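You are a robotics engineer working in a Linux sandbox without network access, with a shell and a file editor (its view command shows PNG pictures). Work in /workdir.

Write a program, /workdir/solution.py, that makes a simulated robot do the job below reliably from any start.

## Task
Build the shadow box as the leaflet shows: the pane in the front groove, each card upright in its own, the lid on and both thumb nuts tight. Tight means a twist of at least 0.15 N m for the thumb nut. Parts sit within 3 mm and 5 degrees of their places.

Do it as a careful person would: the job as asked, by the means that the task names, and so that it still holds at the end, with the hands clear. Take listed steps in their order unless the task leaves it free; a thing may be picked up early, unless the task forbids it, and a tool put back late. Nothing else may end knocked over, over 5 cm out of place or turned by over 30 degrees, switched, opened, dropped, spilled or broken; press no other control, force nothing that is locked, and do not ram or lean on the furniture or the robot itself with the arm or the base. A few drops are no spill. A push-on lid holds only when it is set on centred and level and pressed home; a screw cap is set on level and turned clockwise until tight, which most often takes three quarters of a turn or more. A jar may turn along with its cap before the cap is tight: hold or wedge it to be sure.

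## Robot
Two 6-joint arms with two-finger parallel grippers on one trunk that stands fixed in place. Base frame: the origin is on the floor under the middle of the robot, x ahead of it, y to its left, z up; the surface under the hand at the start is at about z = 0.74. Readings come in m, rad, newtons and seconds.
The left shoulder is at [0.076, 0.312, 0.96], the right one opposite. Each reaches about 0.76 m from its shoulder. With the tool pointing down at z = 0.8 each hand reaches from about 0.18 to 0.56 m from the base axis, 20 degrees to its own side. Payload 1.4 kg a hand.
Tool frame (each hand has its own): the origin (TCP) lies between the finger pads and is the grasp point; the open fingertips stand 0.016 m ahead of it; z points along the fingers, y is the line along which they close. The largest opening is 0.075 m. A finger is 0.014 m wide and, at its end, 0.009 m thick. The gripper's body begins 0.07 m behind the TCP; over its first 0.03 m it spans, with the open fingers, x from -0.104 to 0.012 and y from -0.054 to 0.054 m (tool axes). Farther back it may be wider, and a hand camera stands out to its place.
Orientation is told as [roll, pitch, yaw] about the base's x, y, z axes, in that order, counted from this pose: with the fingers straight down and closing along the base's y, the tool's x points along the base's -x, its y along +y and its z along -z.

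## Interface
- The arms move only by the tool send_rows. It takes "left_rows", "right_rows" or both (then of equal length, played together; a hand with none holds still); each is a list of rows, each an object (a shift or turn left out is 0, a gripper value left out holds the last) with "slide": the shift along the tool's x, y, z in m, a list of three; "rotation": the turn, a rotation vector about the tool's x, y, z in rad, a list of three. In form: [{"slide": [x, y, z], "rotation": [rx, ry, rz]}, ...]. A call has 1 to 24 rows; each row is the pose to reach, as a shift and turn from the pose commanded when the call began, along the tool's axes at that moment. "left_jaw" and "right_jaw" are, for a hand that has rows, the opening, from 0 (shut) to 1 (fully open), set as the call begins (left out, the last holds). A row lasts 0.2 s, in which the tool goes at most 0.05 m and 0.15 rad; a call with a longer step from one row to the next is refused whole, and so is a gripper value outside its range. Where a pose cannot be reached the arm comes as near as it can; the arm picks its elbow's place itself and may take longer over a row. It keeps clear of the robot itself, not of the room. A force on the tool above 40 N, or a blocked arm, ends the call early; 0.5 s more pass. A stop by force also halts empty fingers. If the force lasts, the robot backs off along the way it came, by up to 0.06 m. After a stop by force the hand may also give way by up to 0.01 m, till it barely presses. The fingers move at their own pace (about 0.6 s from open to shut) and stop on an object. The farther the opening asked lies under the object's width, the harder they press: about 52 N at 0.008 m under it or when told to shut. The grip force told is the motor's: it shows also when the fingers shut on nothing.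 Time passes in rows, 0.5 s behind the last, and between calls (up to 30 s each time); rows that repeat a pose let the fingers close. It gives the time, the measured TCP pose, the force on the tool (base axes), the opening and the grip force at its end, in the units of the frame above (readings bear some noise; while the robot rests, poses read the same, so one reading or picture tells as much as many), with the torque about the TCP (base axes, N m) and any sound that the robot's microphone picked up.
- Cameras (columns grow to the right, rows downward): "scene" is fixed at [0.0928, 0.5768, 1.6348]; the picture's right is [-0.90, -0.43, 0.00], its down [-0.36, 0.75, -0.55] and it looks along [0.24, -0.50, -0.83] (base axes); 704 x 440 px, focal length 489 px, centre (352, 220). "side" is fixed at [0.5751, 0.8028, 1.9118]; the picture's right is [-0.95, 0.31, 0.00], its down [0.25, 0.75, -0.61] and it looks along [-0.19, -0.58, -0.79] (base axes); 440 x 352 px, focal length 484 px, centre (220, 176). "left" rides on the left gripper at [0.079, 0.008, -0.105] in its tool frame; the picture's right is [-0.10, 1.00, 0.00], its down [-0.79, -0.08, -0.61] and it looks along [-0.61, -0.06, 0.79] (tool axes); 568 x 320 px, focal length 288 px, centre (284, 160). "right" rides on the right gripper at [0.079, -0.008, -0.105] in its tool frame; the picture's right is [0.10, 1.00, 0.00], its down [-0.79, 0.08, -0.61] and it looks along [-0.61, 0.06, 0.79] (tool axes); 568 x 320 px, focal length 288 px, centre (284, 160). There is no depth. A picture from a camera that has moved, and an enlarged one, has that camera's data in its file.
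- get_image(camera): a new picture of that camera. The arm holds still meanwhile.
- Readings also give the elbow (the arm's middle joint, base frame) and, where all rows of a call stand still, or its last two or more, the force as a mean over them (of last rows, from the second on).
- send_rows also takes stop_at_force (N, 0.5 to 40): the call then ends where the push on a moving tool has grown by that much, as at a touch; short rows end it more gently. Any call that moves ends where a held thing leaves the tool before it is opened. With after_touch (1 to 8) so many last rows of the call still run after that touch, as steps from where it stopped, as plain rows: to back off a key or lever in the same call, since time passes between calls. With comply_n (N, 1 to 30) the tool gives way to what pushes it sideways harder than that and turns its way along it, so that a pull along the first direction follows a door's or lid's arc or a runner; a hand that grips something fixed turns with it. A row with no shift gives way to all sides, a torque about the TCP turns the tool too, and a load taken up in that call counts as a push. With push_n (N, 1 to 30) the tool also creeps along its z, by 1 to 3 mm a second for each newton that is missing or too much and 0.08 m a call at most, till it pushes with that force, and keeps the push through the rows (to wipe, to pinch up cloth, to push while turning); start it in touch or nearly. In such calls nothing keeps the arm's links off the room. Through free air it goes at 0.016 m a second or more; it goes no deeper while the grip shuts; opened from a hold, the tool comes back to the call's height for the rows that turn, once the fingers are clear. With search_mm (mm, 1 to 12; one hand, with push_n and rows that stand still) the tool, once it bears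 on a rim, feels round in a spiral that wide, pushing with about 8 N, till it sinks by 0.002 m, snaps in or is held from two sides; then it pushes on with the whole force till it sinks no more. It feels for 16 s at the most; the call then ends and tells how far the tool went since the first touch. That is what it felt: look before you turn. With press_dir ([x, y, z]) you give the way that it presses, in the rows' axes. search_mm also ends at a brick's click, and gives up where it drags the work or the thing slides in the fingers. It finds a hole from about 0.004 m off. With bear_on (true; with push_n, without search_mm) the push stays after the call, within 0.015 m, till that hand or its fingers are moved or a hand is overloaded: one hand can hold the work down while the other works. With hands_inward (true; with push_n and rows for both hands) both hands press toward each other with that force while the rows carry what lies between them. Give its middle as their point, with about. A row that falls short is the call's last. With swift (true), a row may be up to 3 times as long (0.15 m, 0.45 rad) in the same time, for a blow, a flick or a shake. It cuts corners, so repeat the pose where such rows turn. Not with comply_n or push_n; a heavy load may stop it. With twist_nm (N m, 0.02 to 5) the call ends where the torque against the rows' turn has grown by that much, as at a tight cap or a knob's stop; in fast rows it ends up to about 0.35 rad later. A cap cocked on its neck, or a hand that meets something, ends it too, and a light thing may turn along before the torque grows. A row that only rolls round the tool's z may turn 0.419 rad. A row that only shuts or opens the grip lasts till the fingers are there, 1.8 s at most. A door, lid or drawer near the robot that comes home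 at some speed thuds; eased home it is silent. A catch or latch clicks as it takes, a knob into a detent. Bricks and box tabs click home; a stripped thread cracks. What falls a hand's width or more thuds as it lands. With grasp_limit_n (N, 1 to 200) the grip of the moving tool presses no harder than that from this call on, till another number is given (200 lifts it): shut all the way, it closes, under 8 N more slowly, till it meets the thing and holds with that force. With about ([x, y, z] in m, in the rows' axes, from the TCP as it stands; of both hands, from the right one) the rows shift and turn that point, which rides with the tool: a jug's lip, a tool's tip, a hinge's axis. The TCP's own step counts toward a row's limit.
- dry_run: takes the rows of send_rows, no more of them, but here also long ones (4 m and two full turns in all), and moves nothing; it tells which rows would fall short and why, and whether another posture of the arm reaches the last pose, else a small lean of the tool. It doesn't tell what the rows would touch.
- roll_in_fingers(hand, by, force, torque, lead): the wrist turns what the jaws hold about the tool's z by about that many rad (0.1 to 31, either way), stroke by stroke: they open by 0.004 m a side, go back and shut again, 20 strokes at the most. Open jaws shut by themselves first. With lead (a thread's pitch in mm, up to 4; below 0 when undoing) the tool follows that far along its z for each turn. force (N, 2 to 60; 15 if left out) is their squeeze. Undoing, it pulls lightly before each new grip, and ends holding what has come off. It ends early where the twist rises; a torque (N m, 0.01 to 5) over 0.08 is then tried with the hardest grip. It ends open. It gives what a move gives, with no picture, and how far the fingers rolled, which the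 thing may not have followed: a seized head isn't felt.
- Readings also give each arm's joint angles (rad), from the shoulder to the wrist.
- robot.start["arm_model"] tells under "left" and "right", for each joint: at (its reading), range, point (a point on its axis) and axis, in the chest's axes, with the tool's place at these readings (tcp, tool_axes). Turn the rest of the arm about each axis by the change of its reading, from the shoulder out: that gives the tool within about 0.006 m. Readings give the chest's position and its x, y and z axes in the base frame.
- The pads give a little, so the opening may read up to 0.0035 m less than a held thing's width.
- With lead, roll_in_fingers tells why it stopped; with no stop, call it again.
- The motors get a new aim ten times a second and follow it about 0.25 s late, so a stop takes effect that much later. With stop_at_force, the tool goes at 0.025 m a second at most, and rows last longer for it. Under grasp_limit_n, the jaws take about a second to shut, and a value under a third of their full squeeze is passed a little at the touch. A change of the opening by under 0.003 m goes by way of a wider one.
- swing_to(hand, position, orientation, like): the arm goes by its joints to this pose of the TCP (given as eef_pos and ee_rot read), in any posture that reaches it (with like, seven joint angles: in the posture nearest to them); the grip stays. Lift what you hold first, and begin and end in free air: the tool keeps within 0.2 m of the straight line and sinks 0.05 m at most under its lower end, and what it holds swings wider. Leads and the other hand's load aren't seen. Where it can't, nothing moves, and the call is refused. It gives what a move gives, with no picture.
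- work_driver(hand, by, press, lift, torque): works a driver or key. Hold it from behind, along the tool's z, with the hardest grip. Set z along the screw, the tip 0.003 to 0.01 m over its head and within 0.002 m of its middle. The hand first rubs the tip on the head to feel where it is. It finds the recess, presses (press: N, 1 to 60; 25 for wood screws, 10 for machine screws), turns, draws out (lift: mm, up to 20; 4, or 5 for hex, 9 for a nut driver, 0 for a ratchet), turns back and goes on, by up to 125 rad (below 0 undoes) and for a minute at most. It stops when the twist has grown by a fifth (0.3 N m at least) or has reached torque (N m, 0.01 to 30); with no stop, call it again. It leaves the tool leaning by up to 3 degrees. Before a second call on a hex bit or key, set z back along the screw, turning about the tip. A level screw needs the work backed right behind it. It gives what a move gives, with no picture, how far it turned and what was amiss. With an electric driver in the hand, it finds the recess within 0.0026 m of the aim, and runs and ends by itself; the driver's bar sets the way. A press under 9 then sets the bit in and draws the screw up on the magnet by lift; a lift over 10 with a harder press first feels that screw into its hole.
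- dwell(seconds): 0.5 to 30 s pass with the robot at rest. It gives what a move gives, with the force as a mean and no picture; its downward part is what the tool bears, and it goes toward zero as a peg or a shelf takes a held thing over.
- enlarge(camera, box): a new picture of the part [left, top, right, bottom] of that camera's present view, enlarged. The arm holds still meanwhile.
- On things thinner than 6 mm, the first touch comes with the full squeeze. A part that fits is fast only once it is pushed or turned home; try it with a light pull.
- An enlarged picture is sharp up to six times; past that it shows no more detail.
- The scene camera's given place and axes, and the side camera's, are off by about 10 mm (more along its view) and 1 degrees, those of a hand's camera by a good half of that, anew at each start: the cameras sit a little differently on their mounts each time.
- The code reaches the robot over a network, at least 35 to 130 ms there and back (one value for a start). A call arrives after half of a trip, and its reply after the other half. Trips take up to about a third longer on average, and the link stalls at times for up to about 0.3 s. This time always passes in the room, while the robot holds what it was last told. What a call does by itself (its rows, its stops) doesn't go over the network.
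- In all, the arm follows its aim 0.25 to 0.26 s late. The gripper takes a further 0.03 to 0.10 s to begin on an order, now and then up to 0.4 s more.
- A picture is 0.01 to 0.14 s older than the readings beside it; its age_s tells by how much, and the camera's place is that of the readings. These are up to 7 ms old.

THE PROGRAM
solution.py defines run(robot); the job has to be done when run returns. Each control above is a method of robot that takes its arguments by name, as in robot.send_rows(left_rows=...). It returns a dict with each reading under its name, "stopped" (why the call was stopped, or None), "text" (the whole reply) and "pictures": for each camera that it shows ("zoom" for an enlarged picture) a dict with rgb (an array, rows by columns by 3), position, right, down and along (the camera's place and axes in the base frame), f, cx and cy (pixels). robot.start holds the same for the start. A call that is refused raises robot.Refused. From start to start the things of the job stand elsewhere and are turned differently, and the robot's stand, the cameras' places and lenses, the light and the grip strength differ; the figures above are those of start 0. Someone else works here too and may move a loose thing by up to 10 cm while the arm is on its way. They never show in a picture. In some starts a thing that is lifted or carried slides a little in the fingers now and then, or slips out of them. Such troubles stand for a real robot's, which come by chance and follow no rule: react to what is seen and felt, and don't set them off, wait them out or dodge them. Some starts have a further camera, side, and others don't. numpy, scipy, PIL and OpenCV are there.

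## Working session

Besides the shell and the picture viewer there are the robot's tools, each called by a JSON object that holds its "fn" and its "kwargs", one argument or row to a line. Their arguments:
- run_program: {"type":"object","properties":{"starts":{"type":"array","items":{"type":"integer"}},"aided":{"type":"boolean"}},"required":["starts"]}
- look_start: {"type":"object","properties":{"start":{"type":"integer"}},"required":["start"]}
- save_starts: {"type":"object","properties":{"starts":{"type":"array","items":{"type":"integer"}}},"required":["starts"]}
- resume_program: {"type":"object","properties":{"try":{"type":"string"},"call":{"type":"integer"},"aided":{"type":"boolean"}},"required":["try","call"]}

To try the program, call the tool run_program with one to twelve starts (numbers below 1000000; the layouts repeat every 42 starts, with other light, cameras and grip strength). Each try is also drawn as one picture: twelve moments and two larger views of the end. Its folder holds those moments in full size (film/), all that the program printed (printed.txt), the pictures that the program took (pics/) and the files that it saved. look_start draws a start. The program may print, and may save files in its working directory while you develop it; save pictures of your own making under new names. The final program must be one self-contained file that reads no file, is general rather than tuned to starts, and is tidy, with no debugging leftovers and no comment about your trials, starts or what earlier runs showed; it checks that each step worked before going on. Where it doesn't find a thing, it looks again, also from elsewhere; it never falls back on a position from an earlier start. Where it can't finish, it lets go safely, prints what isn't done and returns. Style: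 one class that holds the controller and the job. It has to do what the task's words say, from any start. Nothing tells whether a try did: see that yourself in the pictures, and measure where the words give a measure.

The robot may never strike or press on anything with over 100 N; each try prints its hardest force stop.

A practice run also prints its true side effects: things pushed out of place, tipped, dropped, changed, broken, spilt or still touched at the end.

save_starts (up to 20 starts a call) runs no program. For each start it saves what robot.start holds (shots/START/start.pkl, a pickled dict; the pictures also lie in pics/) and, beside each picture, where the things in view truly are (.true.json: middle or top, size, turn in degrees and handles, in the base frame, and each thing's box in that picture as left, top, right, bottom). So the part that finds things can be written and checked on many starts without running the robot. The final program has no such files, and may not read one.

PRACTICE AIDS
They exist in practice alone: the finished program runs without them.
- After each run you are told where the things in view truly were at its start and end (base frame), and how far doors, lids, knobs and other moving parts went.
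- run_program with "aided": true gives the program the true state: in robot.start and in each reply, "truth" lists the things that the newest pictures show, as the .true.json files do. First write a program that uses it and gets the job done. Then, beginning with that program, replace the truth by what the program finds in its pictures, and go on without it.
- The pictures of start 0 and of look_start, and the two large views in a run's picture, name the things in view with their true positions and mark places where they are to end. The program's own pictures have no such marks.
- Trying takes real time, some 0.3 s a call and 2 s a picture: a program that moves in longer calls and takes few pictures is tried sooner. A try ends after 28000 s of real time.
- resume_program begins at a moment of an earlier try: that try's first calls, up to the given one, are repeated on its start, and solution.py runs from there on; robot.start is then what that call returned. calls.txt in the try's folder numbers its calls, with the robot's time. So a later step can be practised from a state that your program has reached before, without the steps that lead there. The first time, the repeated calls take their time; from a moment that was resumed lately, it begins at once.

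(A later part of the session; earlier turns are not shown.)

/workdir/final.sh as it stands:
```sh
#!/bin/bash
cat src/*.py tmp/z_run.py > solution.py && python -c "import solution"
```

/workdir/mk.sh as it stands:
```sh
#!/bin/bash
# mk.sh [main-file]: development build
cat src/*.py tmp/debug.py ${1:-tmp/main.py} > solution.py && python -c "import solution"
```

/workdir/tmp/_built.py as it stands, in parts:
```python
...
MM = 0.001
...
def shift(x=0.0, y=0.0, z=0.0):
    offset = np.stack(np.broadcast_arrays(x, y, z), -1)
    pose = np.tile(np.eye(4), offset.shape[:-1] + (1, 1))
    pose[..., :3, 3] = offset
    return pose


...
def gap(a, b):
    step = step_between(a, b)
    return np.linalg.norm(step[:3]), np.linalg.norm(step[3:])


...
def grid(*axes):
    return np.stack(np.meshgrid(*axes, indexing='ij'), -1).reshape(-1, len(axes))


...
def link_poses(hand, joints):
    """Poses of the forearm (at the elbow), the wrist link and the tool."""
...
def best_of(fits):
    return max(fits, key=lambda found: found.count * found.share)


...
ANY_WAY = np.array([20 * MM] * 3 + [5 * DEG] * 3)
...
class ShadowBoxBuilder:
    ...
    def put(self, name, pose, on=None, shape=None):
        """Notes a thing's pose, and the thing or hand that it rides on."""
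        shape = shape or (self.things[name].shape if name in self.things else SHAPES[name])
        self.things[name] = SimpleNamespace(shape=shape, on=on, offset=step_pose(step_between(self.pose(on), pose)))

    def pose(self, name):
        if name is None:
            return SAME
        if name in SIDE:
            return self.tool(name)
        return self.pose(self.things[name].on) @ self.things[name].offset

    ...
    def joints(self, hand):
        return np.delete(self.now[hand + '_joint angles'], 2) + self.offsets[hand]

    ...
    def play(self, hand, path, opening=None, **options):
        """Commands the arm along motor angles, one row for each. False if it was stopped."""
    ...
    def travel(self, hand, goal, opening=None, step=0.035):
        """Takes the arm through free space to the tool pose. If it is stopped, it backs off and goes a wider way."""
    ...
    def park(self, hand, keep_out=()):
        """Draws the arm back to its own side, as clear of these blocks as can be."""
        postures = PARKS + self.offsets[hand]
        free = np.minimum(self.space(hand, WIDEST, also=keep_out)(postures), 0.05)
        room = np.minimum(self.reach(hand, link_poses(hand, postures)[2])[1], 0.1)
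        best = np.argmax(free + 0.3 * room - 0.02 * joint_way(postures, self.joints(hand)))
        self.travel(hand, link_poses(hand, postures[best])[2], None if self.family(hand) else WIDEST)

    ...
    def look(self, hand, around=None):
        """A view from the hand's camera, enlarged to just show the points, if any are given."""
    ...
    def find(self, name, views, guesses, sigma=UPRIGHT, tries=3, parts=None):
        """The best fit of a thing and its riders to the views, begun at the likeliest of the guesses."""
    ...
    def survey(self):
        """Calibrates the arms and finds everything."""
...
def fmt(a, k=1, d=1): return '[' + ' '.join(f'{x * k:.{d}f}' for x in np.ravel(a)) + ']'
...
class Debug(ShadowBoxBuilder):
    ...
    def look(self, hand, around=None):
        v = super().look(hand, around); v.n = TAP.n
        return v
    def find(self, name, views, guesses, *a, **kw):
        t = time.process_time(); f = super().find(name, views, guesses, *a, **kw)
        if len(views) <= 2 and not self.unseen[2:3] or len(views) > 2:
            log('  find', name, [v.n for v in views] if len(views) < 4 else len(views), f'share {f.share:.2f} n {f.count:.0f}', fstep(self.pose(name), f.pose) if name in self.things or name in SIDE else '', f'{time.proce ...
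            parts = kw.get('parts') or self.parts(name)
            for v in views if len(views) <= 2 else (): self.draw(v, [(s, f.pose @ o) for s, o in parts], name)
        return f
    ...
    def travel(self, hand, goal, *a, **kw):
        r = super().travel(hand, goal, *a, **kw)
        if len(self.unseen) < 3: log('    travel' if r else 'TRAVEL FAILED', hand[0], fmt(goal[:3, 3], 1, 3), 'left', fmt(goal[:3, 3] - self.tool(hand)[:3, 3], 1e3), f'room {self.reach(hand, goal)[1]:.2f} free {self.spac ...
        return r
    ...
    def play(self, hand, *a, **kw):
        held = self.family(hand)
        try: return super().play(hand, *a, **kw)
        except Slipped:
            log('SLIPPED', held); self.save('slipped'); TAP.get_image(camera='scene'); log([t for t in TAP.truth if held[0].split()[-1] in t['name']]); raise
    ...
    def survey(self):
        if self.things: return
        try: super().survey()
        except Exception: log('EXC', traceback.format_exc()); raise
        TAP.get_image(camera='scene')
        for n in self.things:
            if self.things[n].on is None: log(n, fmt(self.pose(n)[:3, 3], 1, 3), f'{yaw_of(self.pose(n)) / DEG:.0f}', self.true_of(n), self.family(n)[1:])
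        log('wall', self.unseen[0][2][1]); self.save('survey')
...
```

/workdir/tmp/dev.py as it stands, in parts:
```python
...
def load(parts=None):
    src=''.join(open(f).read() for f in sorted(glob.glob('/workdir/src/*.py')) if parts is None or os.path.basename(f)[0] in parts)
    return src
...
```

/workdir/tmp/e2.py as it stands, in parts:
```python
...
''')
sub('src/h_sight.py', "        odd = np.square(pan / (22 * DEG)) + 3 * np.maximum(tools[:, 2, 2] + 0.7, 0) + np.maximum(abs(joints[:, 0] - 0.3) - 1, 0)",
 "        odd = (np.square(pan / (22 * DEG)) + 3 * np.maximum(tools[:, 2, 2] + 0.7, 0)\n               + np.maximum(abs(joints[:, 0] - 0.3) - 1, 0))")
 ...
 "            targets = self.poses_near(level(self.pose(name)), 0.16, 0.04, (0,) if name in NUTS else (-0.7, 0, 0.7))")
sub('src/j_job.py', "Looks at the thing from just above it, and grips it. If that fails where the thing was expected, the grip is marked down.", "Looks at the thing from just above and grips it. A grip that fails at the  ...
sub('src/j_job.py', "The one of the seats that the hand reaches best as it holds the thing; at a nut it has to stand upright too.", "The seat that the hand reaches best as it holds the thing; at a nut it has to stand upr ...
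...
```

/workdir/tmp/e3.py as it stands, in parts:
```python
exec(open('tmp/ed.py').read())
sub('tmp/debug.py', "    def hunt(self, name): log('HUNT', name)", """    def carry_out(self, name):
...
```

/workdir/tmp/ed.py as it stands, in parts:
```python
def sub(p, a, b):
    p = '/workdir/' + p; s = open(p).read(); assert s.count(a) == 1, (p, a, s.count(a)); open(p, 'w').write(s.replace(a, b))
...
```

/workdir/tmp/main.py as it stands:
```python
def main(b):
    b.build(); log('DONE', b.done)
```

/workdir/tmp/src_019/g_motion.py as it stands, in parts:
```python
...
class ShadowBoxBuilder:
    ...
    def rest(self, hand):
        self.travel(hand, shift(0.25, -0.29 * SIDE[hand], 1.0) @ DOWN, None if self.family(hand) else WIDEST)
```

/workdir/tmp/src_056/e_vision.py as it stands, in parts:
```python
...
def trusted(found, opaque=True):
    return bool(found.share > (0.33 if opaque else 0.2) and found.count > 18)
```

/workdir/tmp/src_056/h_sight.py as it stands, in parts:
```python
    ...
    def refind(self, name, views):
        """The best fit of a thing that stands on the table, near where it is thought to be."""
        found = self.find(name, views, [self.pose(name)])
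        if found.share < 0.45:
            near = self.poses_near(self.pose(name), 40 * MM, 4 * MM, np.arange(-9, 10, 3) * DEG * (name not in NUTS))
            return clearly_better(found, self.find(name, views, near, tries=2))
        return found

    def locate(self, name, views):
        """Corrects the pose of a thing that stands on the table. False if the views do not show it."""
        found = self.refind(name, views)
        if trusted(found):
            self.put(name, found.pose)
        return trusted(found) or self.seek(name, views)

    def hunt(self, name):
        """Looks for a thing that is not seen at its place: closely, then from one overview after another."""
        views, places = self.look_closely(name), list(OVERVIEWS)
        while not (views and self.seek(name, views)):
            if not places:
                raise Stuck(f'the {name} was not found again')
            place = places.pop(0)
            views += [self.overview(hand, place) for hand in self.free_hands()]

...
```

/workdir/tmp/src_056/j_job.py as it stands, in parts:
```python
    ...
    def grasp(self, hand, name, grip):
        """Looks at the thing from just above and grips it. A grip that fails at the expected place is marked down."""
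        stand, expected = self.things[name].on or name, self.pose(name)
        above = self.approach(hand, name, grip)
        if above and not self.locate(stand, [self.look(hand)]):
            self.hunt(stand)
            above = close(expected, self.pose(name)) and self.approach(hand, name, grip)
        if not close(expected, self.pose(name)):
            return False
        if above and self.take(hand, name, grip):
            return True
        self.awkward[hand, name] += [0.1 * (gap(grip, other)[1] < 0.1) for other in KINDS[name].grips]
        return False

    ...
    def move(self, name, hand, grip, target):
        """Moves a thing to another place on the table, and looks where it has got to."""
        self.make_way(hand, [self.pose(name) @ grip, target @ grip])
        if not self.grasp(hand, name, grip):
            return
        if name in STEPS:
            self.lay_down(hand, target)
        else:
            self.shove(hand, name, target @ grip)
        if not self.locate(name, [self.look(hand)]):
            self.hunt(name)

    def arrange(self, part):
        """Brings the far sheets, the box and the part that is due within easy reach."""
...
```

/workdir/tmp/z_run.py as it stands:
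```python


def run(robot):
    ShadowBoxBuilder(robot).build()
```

```bash
cd /workdir && cat > tmp/q13.py <<'E'
import glob, pickle, re, numpy as np
rows = []
for f in sorted(glob.glob('runs/0[3-5]*_start*/dump.pkl')):
    try: calls = pickle.load(open(f, 'rb'))[1]
    except Exception: continue
    log = open(f.replace('dump.pkl', 'log.txt')).read(); byn = {c[0]: c for c in calls}; last = {}
    for m in re.finditer(r'find (\w+) holder \[(\d+)\] share 0\.[4-9]\d n \d+ \[([^\]]*)\]', log):
        n = int(m.group(2)); c = byn.get(n - 1)
        if not c or c[1] != 'send_rows': continue
        hand = byn[n][2]['camera']; q = np.delete(c[3][hand + '_joint angles'], 2); d = np.array(m.group(3).split(), float)
        rows.append((q[2], np.linalg.norm(d), np.linalg.norm(c[3][hand + '_ft_force'])))
r = np.array(rows)
for a, b in ((0, .5), (.5, .6), (.6, .7), (.7, .8), (.8, 1), (1, 1.3), (1.3, 3)):
    k = (r[:, 0] >= a) & (r[:, 0] < b)
    if k.any(): print(a, b, k.sum(), np.percentile(r[k, 1], [50, 90, 99, 100]).round(1), 'F', np.percentile(r[k, 2], [50, 90, 100]).round(1))
E
python tmp/q13.py; sed -n '/GRASP backing/,+8p' runs/057_start36/log.txt | cut -c1-170; cut -c1-200 runs/045_start383/log.txt | awk '$1>=243 && $1<=258' | head -40
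```

```text
0 0.5 5 [10.1 15.3 18.  18.3] F [19.5 30.6 32. ]
0.5 0.6 34 [ 3.9 10.6 25.9 29. ] F [4.6 6.  6.6]
0.6 0.7 79 [ 4.5 10.7 32.  33.6] F [4.9 6.2 7.1]
0.7 0.8 40 [ 3.4  9.3 12.6 12.6] F [4.4 6.1 7.2]
0.8 1 90 [ 3.3  7.2 15.6 18.6] F [4.7 5.6 6.5]
1 1.3 184 [ 2.4  4.2  7.7 19.1] F [3.4 4.9 6. ]
1.3 3 358 [ 1.7  3.5  9.4 12.6] F [2.4 3.8 5. ]
 60   125s GRASP backing left [-33 0 100] tilt -30
 61   129s     travel l [0.556 0.184 0.898] left [-0.4 0.2 -3.1] room 0.21 free 42 w 27.4
 62   129s   find village holder [62] share 0.71 n 806 [0.4 4.0 2.6][-1.6 -0.4 -0.9] 0.3s
 63   132s     slide l [7.1 -0.3 -33.6] left [0.4 -1.1 -0.4][0.1 -0.1 0.0] F [-4.7 0.1 -0.7] w 27.4
 64   133s     slide l [-1.1 0.5 -23.8] left [-2.8 2.3 -3.5][-0.8 -0.3 0.5] F [3.6 -0.9 -0.2] w 27.4
 65   134s     slide l [2.5 -0.5 4.4] left [-1.2 1.5 -1.1][-0.3 -0.2 0.2] F [5.3 -1.6 0.1] w 27.4
 66   135s     slide l [1.5 -0.4 1.5] left [0.9 -1.6 0.9][0.3 -0.0 -0.2] F [4.1 -1.1 -0.7] w 27.4
 67   136s     slide l [-1.6 0.2 -1.2] left [-0.2 0.9 -0.6][-0.2 0.0 0.1] F [5.1 -0.7 0.2] w 27.4
 68   137s   grasped True w 1.9
243   387s     slide r [0.0 0.0 60.0] left [2.2 0.9 -2.9][-0.1 0.2 0.1] F [-0.2 0.9 -2.3] w 16.2
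245   387s   find box [244] share 0.67 n 778 [-2.5 -1.4 1.0][0.5 -0.3 -0.1] 0.5s
245   387s   find box [245] share 0.67 n 438 [-0.2 -1.0 -0.4][0.1 0.2 0.3] 0.3s
245   387s   find mountain [245, 244] share 0.64 n 239 [0.7 -0.1 0.2][-0.2 0.2 0.3] 0.2s
245   387s   find mountain [245, 244] share 0.64 n 239 [0.7 -0.1 0.2][-0.2 0.2 0.2] 0.2s
245   387s   find mountain [245, 244] share 0.64 n 239 [0.6 -0.1 0.2][-0.2 0.2 0.2] 0.1s
245   387s   find mountain [245, 244] share 0.24 n 99 [0.5 -0.8 9.2][-1.1 0.1 0.4] 0.1s
245   387s   INSPECT mountain [0.8 -0.1 0.4] true [-0.5 0.0 0.0] yaw -148.0 tilt 0 box [0.379, -0.106] -148.0
245   387s GRASP hill right [-28 0 102] tilt -10
246   393s     travel r [0.551 -0.316 0.905] left [-2.4 -0.7 -1.1] room 0.13 free 42 w 28.0
247   393s   find pane holder [247] share 0.09 n 98 [5.0 -2.9 -0.6][-0.2 -0.1 1.2] 0.3s
247   393s   find pane holder [247] share 0.29 n 341 [11.5 16.9 3.7][0.3 -0.7 -0.6] 0.6s
247   393s   find pane holder [247] share 0.31 n 357 [11.1 17.4 4.7][0.6 -0.7 -0.6] 0.9s
247   393s   find pane holder [247] share 0.64 n 720 [6.5 18.8 12.9][2.5 -1.5 0.0] 0.2s
247   393s   SEEK pane holder True
248   397s     slide r [16.5 -4.4 -27.4] left [2.1 -3.7 1.1][1.5 0.7 -0.1] F [-4.2 0.4 -1.1] w 28.0
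249   398s     slide r [-4.1 0.5 -1.7] left [8.5 -16.9 -3.3][4.0 2.0 -0.8] F [-4.5 -0.5 -2.2] w 28.0
250   398s     slide r [-19.0 2.8 -0.1] left [8.9 -21.9 -7.0][4.9 2.3 -0.9] F [-14.5 0.7 -4.0] w 28.0
251   399s     slide r [-24.4 2.1 2.6] left [10.0 -22.4 -2.2][5.2 2.5 -0.9] F [-5.5 -0.9 -1.2] w 28.0
252   400s   ! send_rows | stopped in row 1 (right hand): the force on the tool changed by as much as was asked; the commanded pose now lies on the row's line, as far along as the tool got
252   400s     slide r [-24.4 2.1 -26.4] left [16.3 -28.0 17.6][5.8 2.8 -1.1] F [-4.3 -0.3 0.2] w 28.0
253   401s     slide r [0.0 0.0 0.0] left [-0.5 0.3 -7.3][-0.4 -0.2 -0.0] F [-20.9 -0.3 -7.3] w 28.0
253   401s   grasped False w 28.0
253   401s ==  before hill real 479s cpu 140s
253   401s GRASP hill right [-30 0 101] tilt -20
254   402s   ! send_rows | stops so far: 1, the hardest at 40 N stopped in row 1 (right hand): the force on the tool passed its limit at 40 N (the readings are from after the stop); the commanded pose
255   403s   ! send_rows | stops so far: 2, the hardest at 40 N stopped in row 1 (right hand): the force on the tool passed its limit at 40 N (the readings are from after the stop); the commanded pose
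255   403s     slide r [0.0 0.0 2.5] left [-3.0 1.0 -11.2][-0.6 -0.4 0.1] F [5.0 -0.1 0.3] w 28.0
256   405s     travel r [0.569 -0.317 0.909] left [-2.7 -1.5 -2.7] room 0.13 free 42 w 28.0
257   405s   find pane holder [257] share 0.08 n 64 [1.3 -8.0 -7.6][-0.9 0.5 -9.7] 0.3s
257   405s   find pane holder [257] share 0.68 n 447 [-13.5 -24.1 -8.7][-2.8 0.8 0.4] 0.5s
257   405s   grasped False w 28.0
257   405s GRASP hill right [-5 0 101] tilt -20
258   406s     travel r [0.556 -0.335 0.898] left [11.0 0.0 -3.2] room 0.18 free 41 w 28.0
```

```bash
cd /workdir && cat > tmp/m_lag.py <<'E'
def main(b):
    b.survey(); name = 'village holder'; true = b.pose(name); b.park('right')
    Q = [[0.1949, 1.0076, 0.6605, 1.3383, 1.0599, -1.2782], [0.1203, 1.0785, 0.5349, 1.3317, 0.8311, -1.3447], [0.4419, 0.8259, 0.9207, 1.3577, 1.5666, -1.0971],
         [0.1424, 1.147, 0.3743, 1.3627, 1.0535, -1.353], [0.4318, 0.8201, 1.0821, 1.1646, 1.6773, -1.2164], [0.1988, 0.9568, 0.7135, 1.3875, 1.2385, -1.3002]]
    for q in Q:
        b.travel('left', shift(z=0.015) @ link_poses('left', np.array(q))[2], 0.028); views = []
        for wait in (0, 1, 8, 16):
            if wait: b.play('left', [b.aim['left']] * wait)
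            views.append((b.look('left'), TAP.t, b.joints('left'), b.now['left_ft_force']))
        for v, t, j, F in views:
            guesses = np.array([shift(*d) @ true for d in grid(np.arange(-.06, .061, .008), np.arange(-.03, .031, .01), (-.02, 0, .02, .04))])
            f = best_of([ShadowBoxBuilder.find(b, name, [v], g, ANY_WAY, 2) for g in (guesses, [true])])
            log('LAG', f'{t:.1f}', fmt(j, 1, 3), f'{f.share:.2f}', fmt(f.pose[:3, 3] - true[:3, 3], 1e3, 0), 'F', fmt(F, 1, 0))
E
./mk.sh tmp/m_lag.py
```

```text
(no output)
```

{"fn": "run_program", "kwargs": {
  "starts": [36],
  "aided": true
}}

```text
start 36: the program ran to its end; ended at 194 s after 99 calls; force stops 5, the hardest at 40 N; side effects: none; picture: runs/058_start36/film.png
truly, at the start (base frame, m): box frame middle [0.424, -0.112, 0.808], turned 68.0 degrees; front pane middle [0.4, -0.382, 0.796], turned -82.0 degrees; snow card middle [0.481, 0.131, 0.796], turned -89.0 degrees; fir card middle [0.447, -0.375, 0.796], turned -82.0 degrees; village card middle [0.433, 0.13, 0.796], turned -89.0 degrees; hill card middle [0.495, -0.368, 0.796], turned -82.0 degrees; mountain card middle [0.529, 0.132, 0.796], turned -89.0 degrees; sky card middle [0.542, -0.361, 0.796], turned -82.0 degrees; backing card middle [0.577, 0.133, 0.796], turned -89.0 degrees; frame lid middle [0.29, 0.117, 0.753], turned -89.0 degrees; thumb nut middle [0.238, -0.233, 0.747], turned 97.0 degrees; thumb nut middle [0.336, -0.358, 0.747], turned -60.0 degrees; ribbon reel middle [0.335, 0.455, 0.749], turned -80.0 degrees; red mailer right inner wall middle [0.343, 0.585, 0.741], turned to -0.0 degrees (shut 90.0, open 0.0); card holder middle [0.471, -0.372, 0.754], turned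 -82.0 degrees; red mailer right wall top middle [0.343, 0.615, 0.741], turned to -0.0 degrees (shut 90.0, open 0.0)
truly, at the end (base frame, m): box frame middle [0.424, -0.112, 0.808], turned 68.0 degrees; front pane middle [0.4, -0.382, 0.796], turned -82.0 degrees; snow card middle [0.486, 0.133, 0.796], turned -90.0 degrees; fir card middle [0.447, -0.375, 0.796], turned -82.0 degrees; village card middle [0.438, 0.133, 0.796], turned -90.0 degrees; hill card middle [0.495, -0.368, 0.796], turned -82.0 degrees; mountain card middle [0.534, 0.133, 0.796], turned -90.0 degrees; sky card middle [0.542, -0.361, 0.796], turned -82.0 degrees; backing card middle [0.582, 0.133, 0.796], turned -90.0 degrees; frame lid middle [0.29, 0.117, 0.753], turned -89.0 degrees; thumb nut middle [0.238, -0.233, 0.747], turned 97.0 degrees; card holder middle [0.51, 0.133, 0.754], turned -90.0 degrees; shadow box leaflet middle [0.725, -0.139, 0.873], turned -89.0 degrees; ribbon reel middle [0.335, 0.455, 0.749], turned -80.0 degrees; card holder middle [0.471, -0.372, 0.754], turned -82.0 degrees
truly, parts that move: red mailer right inner wall turns from 90 (shut) to 0 (open) degrees: -0 at the start, -0 to -0 on the way, -0 at the end; red mailer right wall top turns from 90 (shut) to 0 (open) degrees: -0 at the start, -0 to -0 on the way, -0 at the end
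```

```bash
cd /workdir && sed -n '/==  survey/,$p' runs/058_start36/log.txt | cut -c1-200
```

```text
 45    65s ==  survey real 99s cpu 59s
 46    98s     travel r [0.364 -0.213 1.122] left [-0.2 0.8 3.4] room 0.54 free 100 w 75.2
 47   102s     travel l [0.554 0.157 0.913] left [-28.1 6.1 -5.8] room 0.11 free 46 w 28.4
 51   104s   ! send_rows | stops so far: 1, the hardest at 40 N stopped in row 5 (left hand): the force on the tool passed its limit at 40 N (the readings are from after the stop); the commanded pose 
 54   108s LAG 102.0 [0.196 1.070 0.472 1.350 1.061 -1.274] 0.68 [55 -9 46] F [-4 -1 -2]
 54   108s LAG 102.9 [0.196 1.075 0.465 1.294 1.056 -1.274] 0.68 [62 -12 50] F [-7 0 -3]
 54   108s LAG 104.5 [0.196 1.089 0.519 1.279 1.057 -1.274] 0.69 [16 -3 6] F [-8 1 -4]
 54   108s LAG 108.4 [0.196 1.082 0.519 1.286 1.057 -1.274] 0.69 [16 -3 8] F [-9 2 -5]
 55   115s   ! send_rows | stops so far: 2, the hardest at 40 N stopped in row 2 (left hand): the force on the tool passed its limit at 40 N (the readings are from after the stop); the commanded pose 
 56   116s   ! send_rows | stops so far: 3, the hardest at 40 N stopped in row 1 (left hand): the force on the tool passed its limit at 40 N (the readings are from after the stop); the commanded pose 
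 56   116s     slide l [0.0 0.0 7.5] left [-5.8 2.6 -7.3][-0.6 -0.2 0.4] F [5.1 0.4 1.6] w 28.4
 57   118s   ! send_rows | stops so far: 4, the hardest at 40 N stopped in row 2 (left hand): the force on the tool passed its limit at 40 N (the readings are from after the stop); the commanded pose 
 58   118s     slide l [0.0 0.0 6.2] left [1.3 0.2 0.7][0.4 0.4 -0.4] F [-25.1 2.9 -8.4] w 28.4
 59   120s   ! send_rows | stops so far: 5, the hardest at 40 N stopped in row 1 (left hand): the force on the tool passed its limit at 40 N (the readings are from after the stop); the commanded pose 
 60   121s TRAVEL FAILED l [0.581 0.156 0.926] left [-0.1 3.1 21.2] room 0.05 free 42 w 28.4
 67   129s LAG 121.3 [0.157 1.081 0.526 1.324 0.940 -1.310] 0.70 [12 -3 6] F [-6 0 -1]
 67   129s LAG 122.3 [0.157 1.081 0.523 1.324 0.939 -1.310] 0.70 [13 -4 6] F [-4 1 -1]
 67   129s LAG 124.6 [0.157 1.081 0.521 1.324 0.940 -1.310] 0.70 [13 -3 7] F [-4 0 -1]
 67   129s LAG 128.6 [0.157 1.082 0.521 1.324 0.940 -1.310] 0.70 [13 -3 6] F [-3 1 -1]
 68   137s     travel l [0.487 0.140 0.929] left [9.8 -3.6 0.4] room 0.19 free 70 w 28.4
 75   144s LAG 136.7 [0.444 0.829 0.860 1.455 1.567 -1.097] 0.69 [-47 21 -24] F [4 -1 0]
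 75   144s LAG 137.6 [0.444 0.829 0.860 1.444 1.567 -1.099] 0.68 [-11 5 -5] F [3 -1 2]
 75   144s LAG 139.9 [0.444 0.829 0.865 1.444 1.567 -1.099] 0.68 [-0 -0 2] F [2 -2 1]
 75   144s LAG 143.9 [0.444 0.829 0.865 1.444 1.567 -1.097] 0.68 [-0 -0 2] F [2 -1 1]
 76   154s     travel l [0.602 0.177 0.921] left [-1.4 -2.3 -3.3] room 0.01 free 41 w 28.4
 83   162s LAG 153.7 [0.140 1.095 0.409 1.345 1.061 -1.352] 0.67 [52 -7 39] F [-2 0 -1]
 83   162s LAG 154.6 [0.140 1.098 0.443 1.251 1.061 -1.352] 0.51 [65 -6 55] F [-36 4 -15]
 83   162s LAG 157.8 [0.140 1.123 0.532 1.242 1.061 -1.350] 0.64 [21 -1 8] F [-23 2 -10]
 83   162s LAG 161.8 [0.140 1.121 0.532 1.242 1.061 -1.350] 0.63 [21 -1 8] F [-23 2 -10]
 84   171s     travel l [0.508 0.158 0.897] left [-12.4 -1.8 22.7] room 0.39 free 13 w 28.4
 91   178s LAG 170.6 [0.421 0.889 0.992 1.193 1.687 -1.230] 0.63 [-44 22 -29] F [5 -3 -0]
 91   178s LAG 171.5 [0.421 0.876 0.996 1.174 1.687 -1.230] 0.62 [-30 16 -19] F [4 -2 -0]
 91   178s LAG 174.0 [0.421 0.876 1.003 1.174 1.687 -1.230] 0.58 [4 2 2] F [3 -1 1]
 91   178s LAG 177.9 [0.421 0.876 1.003 1.174 1.687 -1.230] 0.58 [4 2 2] F [4 -1 -1]
 92   187s     travel l [0.542 0.188 0.917] left [1.4 1.6 0.9] room 0.14 free 55 w 28.4
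 99   194s LAG 186.6 [0.203 0.931 0.706 1.401 1.241 -1.288] 0.69 [16 0 7] F [-5 0 0]
 99   194s LAG 187.6 [0.203 0.939 0.690 1.415 1.235 -1.288] 0.70 [9 -0 4] F [-5 0 -1]
 99   194s LAG 189.9 [0.203 0.941 0.690 1.415 1.235 -1.288] 0.70 [8 -0 3] F [-3 0 -1]
 99   194s LAG 193.8 [0.203 0.941 0.689 1.415 1.235 -1.288] 0.70 [8 -0 3] F [-4 1 -1]
 99   194s end real 190s cpu 102s
```

```bash
cd /workdir && cat > tmp/e9.py <<'E'
exec(open('tmp/ed.py').read())
sub('src/h_sight.py', '''    def hunt(self, name):''', '''    def sight(self, hand, name):
        """Locates a thing from where the hand is. If it seems displaced, the arm first gets time to come to rest."""
        found = self.refind(name, [self.look(hand)])
        if trusted(found) and gap(found.pose, self.pose(name))[0] < 8 * MM:
            self.put(name, found.pose)
            return True
        self.play(hand, [self.aim[hand]] * 15)
        return self.locate(name, [self.look(hand)])

    def hunt(self, name):''')
sub('src/j_job.py', "if above and not self.locate(stand, [self.look(hand)]):", "if above and not self.sight(hand, stand):")
sub('src/j_job.py', '''        if not self.locate(name, [self.look(hand)]):
            self.hunt(name)

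    def arrange''', '''        if not self.sight(hand, name):
            self.hunt(name)

    def arrange''')
E
python tmp/e9.py; cp -r src tmp/src_058; sed -n 44,130p src/c_shapes.py; sed -n 86,110p src/d_parts.py; grep -n "^def likely_poses" -A26 src/e_vision.py; grep -n -E "^def (best_of|trusted|clearly_better)" -A7 src/e_vision.py; grep -n -E "^def (level|standing|yaw_of)" -A4 src/*.py
```

```text
def balls_in(low, high):
    """Centres and radii of balls that fill a block."""
    radius = (high - low).min() / 2
    counts = 1 + np.ceil((high - low - 2.01 * radius) / max(1.4 * radius, 20 * MM)).astype(int)
    centres = grid(*[np.linspace(a + radius, b - radius, n) for a, b, n in zip(low, high, counts)])
    return np.c_[centres, np.full(len(centres), radius)]


def make_shape(solids, colour=None, rims=(), outside=(), spacing=4.0, glass=()):
    """Convex solids, points along those edges that stand free, and points in and around them."""
    parts = [facets(solid) for solid in solids]
    shape = SimpleNamespace(colour=colour, opaque=colour is not None, solids=[solid * MM for solid in solids],
                            planes=[planes * [1, 1, 1, MM] for planes, _ in parts],
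                            outside=np.reshape(outside, (-1, 3)) * MM)
    shape.screens = shape.planes * shape.opaque + [facets(solid)[0] * [1, 1, 1, MM] for solid in glass]
    shape.low, shape.high = np.vstack(shape.solids).min(0), np.vstack(shape.solids).max(0)
    shape.bounds = [(s.min(0), s.max(0)) for s in shape.solids] if len(solids) < 6 else [(shape.low, shape.high)]
    shape.balls = np.vstack([balls_in(*bounds) for bounds in shape.bounds])
    cloud = np.random.default_rng(0).uniform(shape.low, shape.high, (3000, 3))
    shape.inside = sparse(cloud[depth_in(shape, cloud) > 0], 48)
    rows = []
    for is_rim, edges in ((0, [e for _, edges in parts for e in edges]), (1, rims)):
        for a, b, first, second in edges:
            length = np.linalg.norm(b - a)
            count = max(1, round(length / spacing))
            rows += [np.r_[(a + (b - a) * (k + 0.5) / count) * MM, (b - a) / length, first, second, is_rim]
                     for k in range(count)]
    rows = np.array(rows)
    points, first, second = rows[:, :3], rows[:, 6:9], rows[:, 9:12]
    inward = -(first + second) / np.linalg.norm(first + second, axis=1)[:, None]
    touching = sum(depth_in(shape, points + 0.2 * MM * (normal + 0.5 * inward)) > 0 for normal in (first, second))
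    rows = rows[(touching == 0) | (rows[:, 12] == 1)]
    shape.points, shape.along, shape.first, shape.second = np.split(rows[:, :12], 4, axis=1)
    shape.sharp = (shape.first * shape.second).sum(1) < 0.75
    return shape


def depth_in(shape, points):
    """How far inside the shape the points lie (below zero: outside)."""
    return np.max([-(points @ planes[:, :3].T + planes[:, 3]).max(-1) for planes in shape.planes], axis=0)


def hidden_by(shape, pose, eye, points):
    """Whether the shape lies between the eye and each point."""
    local = inverse(pose)
    eye, lines = apply(local, eye), (points - eye) @ local[:3, :3].T
    hidden = np.zeros(len(points), bool)
    for planes in shape.screens:
        room = -(planes[:, :3] @ eye + planes[:, 3]) - 0.03 * MM
        rate = lines @ planes[:, :3].T
        with np.errstate(divide='ignore', invalid='ignore'):
            at = room / rate
        enter = np.where(rate < 0, at, 0).max(1)
        leave = np.where(rate >= 0, at, 1).min(1)
        hidden |= enter < np.minimum(leave, 1)
    return hidden
def finger_shape(side):
    cuts = [block(x, (0, side * thick), (z,)) for z, x, thick in (
        (15, (-5.9, 6.2), 2.6), (-14.1, (-27.1, 8.3), 6.2), (-30, (-36.6, 9), 12), (-50, (-50.6, 9.9), 19.4),
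        (-57, (-69, 10.3), 21.5), (-70, (-100, 11), 21.5))]
    return make_shape([np.vstack(pair) for pair in zip(cuts, cuts[1:])], BLACK, spacing=2.0)


SHAPES = {name: sheet_shape(*look) for name, look in SHEETS.items()}
SHAPES.update(box=box_shape(), studs=studs_shape(), lid=lid_shape(), holder=holder_shape(), nut=nut_shape(),
              leaflet=leaflet_shape())
SEATED = {name: sheet_shape(colour, SHEET_HIGH) for name, (colour, _) in SHEETS.items()}
FINGERS = {side: finger_shape(side) for side in (-1, 1)}
# Blocks round the rest of the arm, each with the link that carries it (forearm, wrist, tool).
ARM = [(link, make_shape([block(*sides)], BLACK, spacing=100.0)) for link, sides in (
    (0, ((-90, 20), (-42, 42), (-52, 250))), (1, ((-100, 45), (-42, 42), (-45, 110))),
    (2, ((-104, 12), (-58, 58), (-100, -67))), (2, ((-82, -6), (-38, 38), (-166, -100))),
    (2, ((0, 105), (-22, 22), (-136, -92))))]
TRUNK = make_shape([block((-200, 147), (-430, 430), (790, 865))], BLACK, spacing=1000.0)
# What a finger touches is a stack of blocks: where each begins along the tool, its width and its thickness.
FINGER_STEPS = ((16, 7, 9.5), (3.5, 31, 11), (-14, 55, 20), (-34, 80, 26), (-48.5, 97, 28))


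def fingers(opening):
    return [(shape, shift(y=side * opening / 2)) for side, shape in FINGERS.items()]

99:def likely_poses(views, parts, poses, count):
100-    """The poses with the best colour scores; no two alike."""
101-    if len(poses) > 4000:
102-        poses = poses[np.argsort(-colour_score(views, parts, poses, 8))[:max(4000, len(poses) // 25)]]
103-    score, best = colour_score(views, parts, poses), []
104-    while len(best) < count and score.max() > 0:
105-        best.append(poses[score.argmax()])
106-        near = np.linalg.norm(poses[:, :3, 3] - best[-1][:3, 3], axis=1) < 20 * MM
107-        score[near & (poses[:, :3, 0] @ best[-1][:3, 0] > 0.94)] = -1
108-    return best
109-
110-
111-def visible_edges(view, shape, pose, blockers, rough=False, limit=600):
112-    """The shape's edge points that the view shows (rough: on its silhouette), with their outward normals."""
113-    eye = view.pose[:3, 3]
114-    sight = apply(inverse(pose), eye) - shape.points
115-    faces = [(normals * sight).sum(1) > 0 for normals in (shape.first, shape.second)]
116-    outline = faces[0] != faces[1]
117-    index = np.flatnonzero(outline | (faces[0] & shape.sharp))
118-    index = index[in_frame(view, project(view, apply(pose, shape.points[index])))]
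119-    points = shape.points[index]
120-    pixels = project(view, apply(pose, points))
121-    tangent = project(view, apply(pose, points + MM * shape.along[index])) - pixels
122-    normal = tangent[:, ::-1] * [1, -1] / np.maximum(np.linalg.norm(tangent, axis=1), 1e-9)[:, None]
123-    outward = project(view, apply(pose, points + MM * (shape.first + shape.second)[index])) - pixels
124-    normal *= np.where((outward * normal).sum(1) < 0, -1, 1)[:, None]
125-    column, row = np.clip(pixels + 2.5 * normal, 0, view.size - 1).round().astype(int).T
212:def best_of(fits):
213-    return max(fits, key=lambda found: found.count * found.share)
214-
215-
216:def clearly_better(found, other):
217-    """The first of two fits, unless the other one matches clearly more edges."""
218-    return other if other.count > 1.12 * found.count + 10 else found
219-
220-
221:def trusted(found, opaque=True):
222-    return bool(found.share > (0.33 if opaque else 0.2) and found.count > 18)
src/a_head.py:76:def standing(x, y, yaw, z=TABLE):
src/a_head.py-77-    return shift(x, y, z) @ turn(z=yaw)
src/a_head.py-78-
src/a_head.py-79-
src/a_head.py:80:def yaw_of(pose):
src/a_head.py-81-    return np.arctan2(pose[..., 1, 0], pose[..., 0, 0])
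src/a_head.py-82-
src/a_head.py-83-
src/a_head.py:84:def level(pose):
src/a_head.py-85-    return standing(pose[0, 3], pose[1, 3], yaw_of(pose))
src/a_head.py-86-
src/a_head.py-87-
src/a_head.py-88-def wrap(angle, period=2 * np.pi):
```

```bash
cd /workdir && grep -A22 "SLIPPED" runs/026_start177/log.txt | cut -c1-150 | grep -v "slide\|centre" | head -30; grep -A16 "SLIPPED" runs/054_start479/log.txt | cut -c1-150| grep -v "slide\|centre"; grep -n -E "^def (colour_score|fit)\b" -A32 src/e_vision.py | cut -d- -f2- | head -75
```

```text
376   618s SLIPPED ['first nut']
376   618s ==  slipped real 1276s cpu 225s
379   621s HUNT first nut
380   623s     travel l [0.200 0.200 1.000] left [-1.7 0.5 0.2] room 0.02 free 100 w 74.6
383   626s     travel r [0.200 -0.200 1.000] left [-1.0 0.0 -0.5] room 0.05 free 100 w 75.1
385   627s   find first nut [382, 385] share 0.28 n 25 [-2.0 -20.8 -0.2][0.0 0.0 -0.7] 0.4s
385   627s   find first nut [382] share 0.00 n 0 [-2.0 -20.8 -0.2][0.0 0.0 -0.7] 0.0s
385   627s   find first nut [385] share 0.31 n 28 [-1.9 -20.8 -0.4][0.0 0.0 -0.7] 0.1s
385   627s   SEEK first nut False
386   629s     travel l [0.360 0.200 1.000] left [1.1 0.1 -0.0] room 0.11 free 100 w 74.6
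389   632s     travel r [0.360 -0.200 1.000] left [-0.0 -1.2 -0.3] room 0.14 free 100 w 75.1
391   632s   find first nut 4 share 0.28 n 25 [-2.0 -20.8 -0.2][0.0 0.0 -0.7] 0.7s
391   632s   find first nut [382] share 0.00 n 0 [-2.0 -20.8 -0.2][0.0 0.0 -0.7] 0.0s
391   632s   find first nut [385] share 0.31 n 28 [-1.9 -20.8 -0.4][0.0 0.0 -0.7] 0.1s
391   632s   find first nut [388] share 0.00 n 0 [-2.0 -20.8 -0.2][0.0 0.0 -0.7] 0.0s
391   632s   find first nut [391] share 0.00 n 0 [-2.0 -20.8 -0.2][0.0 0.0 -0.7] 0.0s
391   632s   SEEK first nut False
392   636s     travel l [0.280 0.300 1.000] left [-1.2 -0.9 -0.4] room 0.11 free 100 w 74.6
395   640s     travel r [0.280 -0.300 1.000] left [-0.8 -0.2 0.0] room 0.14 free 100 w 75.1
397   641s   find first nut 6 share 0.21 n 39 [-1.0 -21.2 -2.0][0.0 -0.0 -0.9] 0.9s
397   641s   find first nut [382] share 0.00 n 0 [-1.0 -21.2 -2.0][0.0 -0.0 -0.9] 0.0s
534  1033s SLIPPED ['second nut']
534  1033s ==  slipped real 2048s cpu 374s
537  1036s HUNT second nut
538  1039s     travel r [0.248 -0.314 0.865] left [-0.9 -0.9 -1.1] room 0.53 free 44 w 74.8
540  1039s   find second nut [540] share 0.49 n 44 [28.8 15.1 -2.3][-0.0 -0.0 -1.6] 0.2s
540  1039s   find second nut [540] share 0.55 n 49 [29.3 14.6 -4.1][-0.1 0.0 -1.6] 0.0s
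540  1039s   SEEK second nut True
540  1039s ==  before second nut real 2054s cpu 376s
540  1039s GRASP second nut right [-0 -0 20] tilt -0
541  1044s     travel r [0.260 -0.312 0.812] left [0.8 0.0 -1.5] room 0.57 free 46 w 43.7
542  1044s   find second nut [542] share 0.40 n 36 [1.7 -0.7 2.0][0.0 0.0 0.0] 0.0s
542  1044s   find second nut [542] share 0.41 n 37 [1.8 -0.7 1.9][0.0 0.0 -0.0] 0.1s
545  1049s   grasped True w 24.3
77:def colour_score(views, parts, poses, probes=48):
    """From 0 to 1 for each pose: how well the parts' colours fill their outlines and stay within them."""
    parts = [part for part in parts if part[0].opaque]
    within, around = np.zeros((2, len(poses), 2))
    for view in views:
        sight = 1 - covered(view, view.blockers)
        blur = 3 * MM * view.f / np.linalg.norm(poses[:, :3, 3].mean(0) - view.pose[:3, 3])
        cameras = np.float32((inverse(view.pose) @ poses)[:, :3])
        for shape, offset in parts:
            if shape.colour not in view.layers:
                view.layers[shape.colour] = cv2.GaussianBlur(likeness(shape.colour, view.image), (0, 0), blur)
            layers = np.pad(np.dstack([view.layers[shape.colour] * sight, sight]), ((1, 1), (1, 1), (0, 0)))
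            points = apply(offset, np.vstack([shape.inside[:probes], shape.outside[::48 // probes]]))
            for batch in (slice(first, first + 20000) for first in range(0, len(poses), 20000)):
                local = cameras[batch] @ np.float32(np.c_[points, np.ones(len(points))].T)
                pixels = local[:, :2] * (view.f / np.maximum(local[:, 2:], 0.005))
                found = sample(layers, pixels.swapaxes(1, 2) + np.float32(view.centre + 1))
                within[batch] += found[:, :probes].sum(1)
                around[batch] += found[:, probes:].sum(1)
    return within[:, 0] / (within[:, 1] + 0.4 * probes * len(parts) + 1e-9) * (1 - around[:, 0] / (around[:, 1] + 1))


def likely_poses(views, parts, poses, count):
    """The poses with the best colour scores; no two alike."""
    if len(poses) > 4000:
        poses = poses[np.argsort(-colour_score(views, parts, poses, 8))[:max(4000, len(poses) // 25)]]
    score, best = colour_score(views, parts, poses), []
    while len(best) < count and score.max() > 0:
        best.append(poses[score.argmax()])
        near = np.linalg.norm(poses[:, :3, 3] - best[-1][:3, 3], axis=1) < 20 * MM
        score[near & (poses[:, :3, 0] @ best[-1][:3, 0] > 0.94)] = -1
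    return best

-
157:def fit(views, parts, pose, sigma, reaches=(6, 4, 3, 2), prior=None):
    """Moves the pose of a rigid group of (shape, offset) till its edges lie on those in the views.

    sigma: how far it may stray from the prior, along and about its own axes. reaches: how far
    edges are sought in each round, in pixels. Gives the pose, the share of the visible edge
    points that are matched, their number, and how firmly the pose is held (as a matrix root).
    """
    prior = pose if prior is None else prior
    stiffness = np.diag(1 / np.square(sigma))
    for reach in reaches:
        sets, placed = [], [(shape, pose @ offset) for shape, offset in parts]
        for view, (shape, offset) in itertools.product(views, parts):
            edges = visible_edges(view, shape, pose @ offset, view.blockers + placed, reach > 3)
            if len(edges.points) > 3:
                edges.points = apply(offset, edges.points)
                sets.append((view, edges, *edge_candidates(view, shape, edges, reach)))
        if not sets:
            return SimpleNamespace(pose=pose, share=0.0, count=0, firm=np.sqrt(stiffness))
        for width in (0.7 * reach, 0.45 * reach, 0.3 * reach):
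            normal_matrix, pull, matched = stiffness.copy(), stiffness @ step_between(pose, prior), []
            for view, edges, offsets, clear in sets:
                local = apply(inverse(view.pose) @ pose, edges.points)
                moved = ((project(view, apply(pose, edges.points)) - edges.pixels) * edges.normal).sum(1)
                miss = offsets - moved[:, None]
                merit = clear / (1 + np.square(miss / width)) ** 2
                best = merit.argmax(1)[:, None]
                weight, error = (np.take_along_axis(a, best, 1)[:, 0] for a in (merit, miss))
                slope = np.c_[edges.normal, -(edges.normal * local[:, :2]).sum(1) / local[:, 2]] * view.f / local[:, 2:]
                slope = slope @ view.pose[:3, :3].T @ pose[:3, :3]
                rows = np.c_[slope, np.cross(edges.points, slope)]
                weight = weight / (2.0 * width) ** 2
                normal_matrix += rows.T @ (rows * weight[:, None])
                pull += rows.T @ (error * weight)
```

```bash
cd /workdir && wc -l src/*.py && diff -r src tmp/src_056 && cat final.sh mk.sh
```

```text
   100 src/a_head.py
    52 src/b_arm.py
   101 src/c_shapes.py
   123 src/d_parts.py
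    50 src/d_zgrips.py
   222 src/e_vision.py
    77 src/f_space.py
   239 src/g_motion.py
   288 src/h_sight.py
   155 src/i_plan.py
   508 src/j_job.py
  1915 total
diff -r src/h_sight.py tmp/src_056/h_sight.py
259,267d258
<     def sight(self, hand, name):
<         """Locates a thing from where the hand is. If it seems displaced, the arm first gets time to come to rest."""
<         found = self.refind(name, [self.look(hand)])
<         if trusted(found) and gap(found.pose, self.pose(name))[0] < 8 * MM:
<             self.put(name, found.pose)
<             return True
<         self.play(hand, [self.aim[hand]] * 15)
<         return self.locate(name, [self.look(hand)])
< 
diff -r src/j_job.py tmp/src_056/j_job.py
13c13
<         if above and not self.sight(hand, stand):
---
>         if above and not self.locate(stand, [self.look(hand)]):
82c82
<         if not self.sight(hand, name):
---
>         if not self.locate(name, [self.look(hand)]):
```

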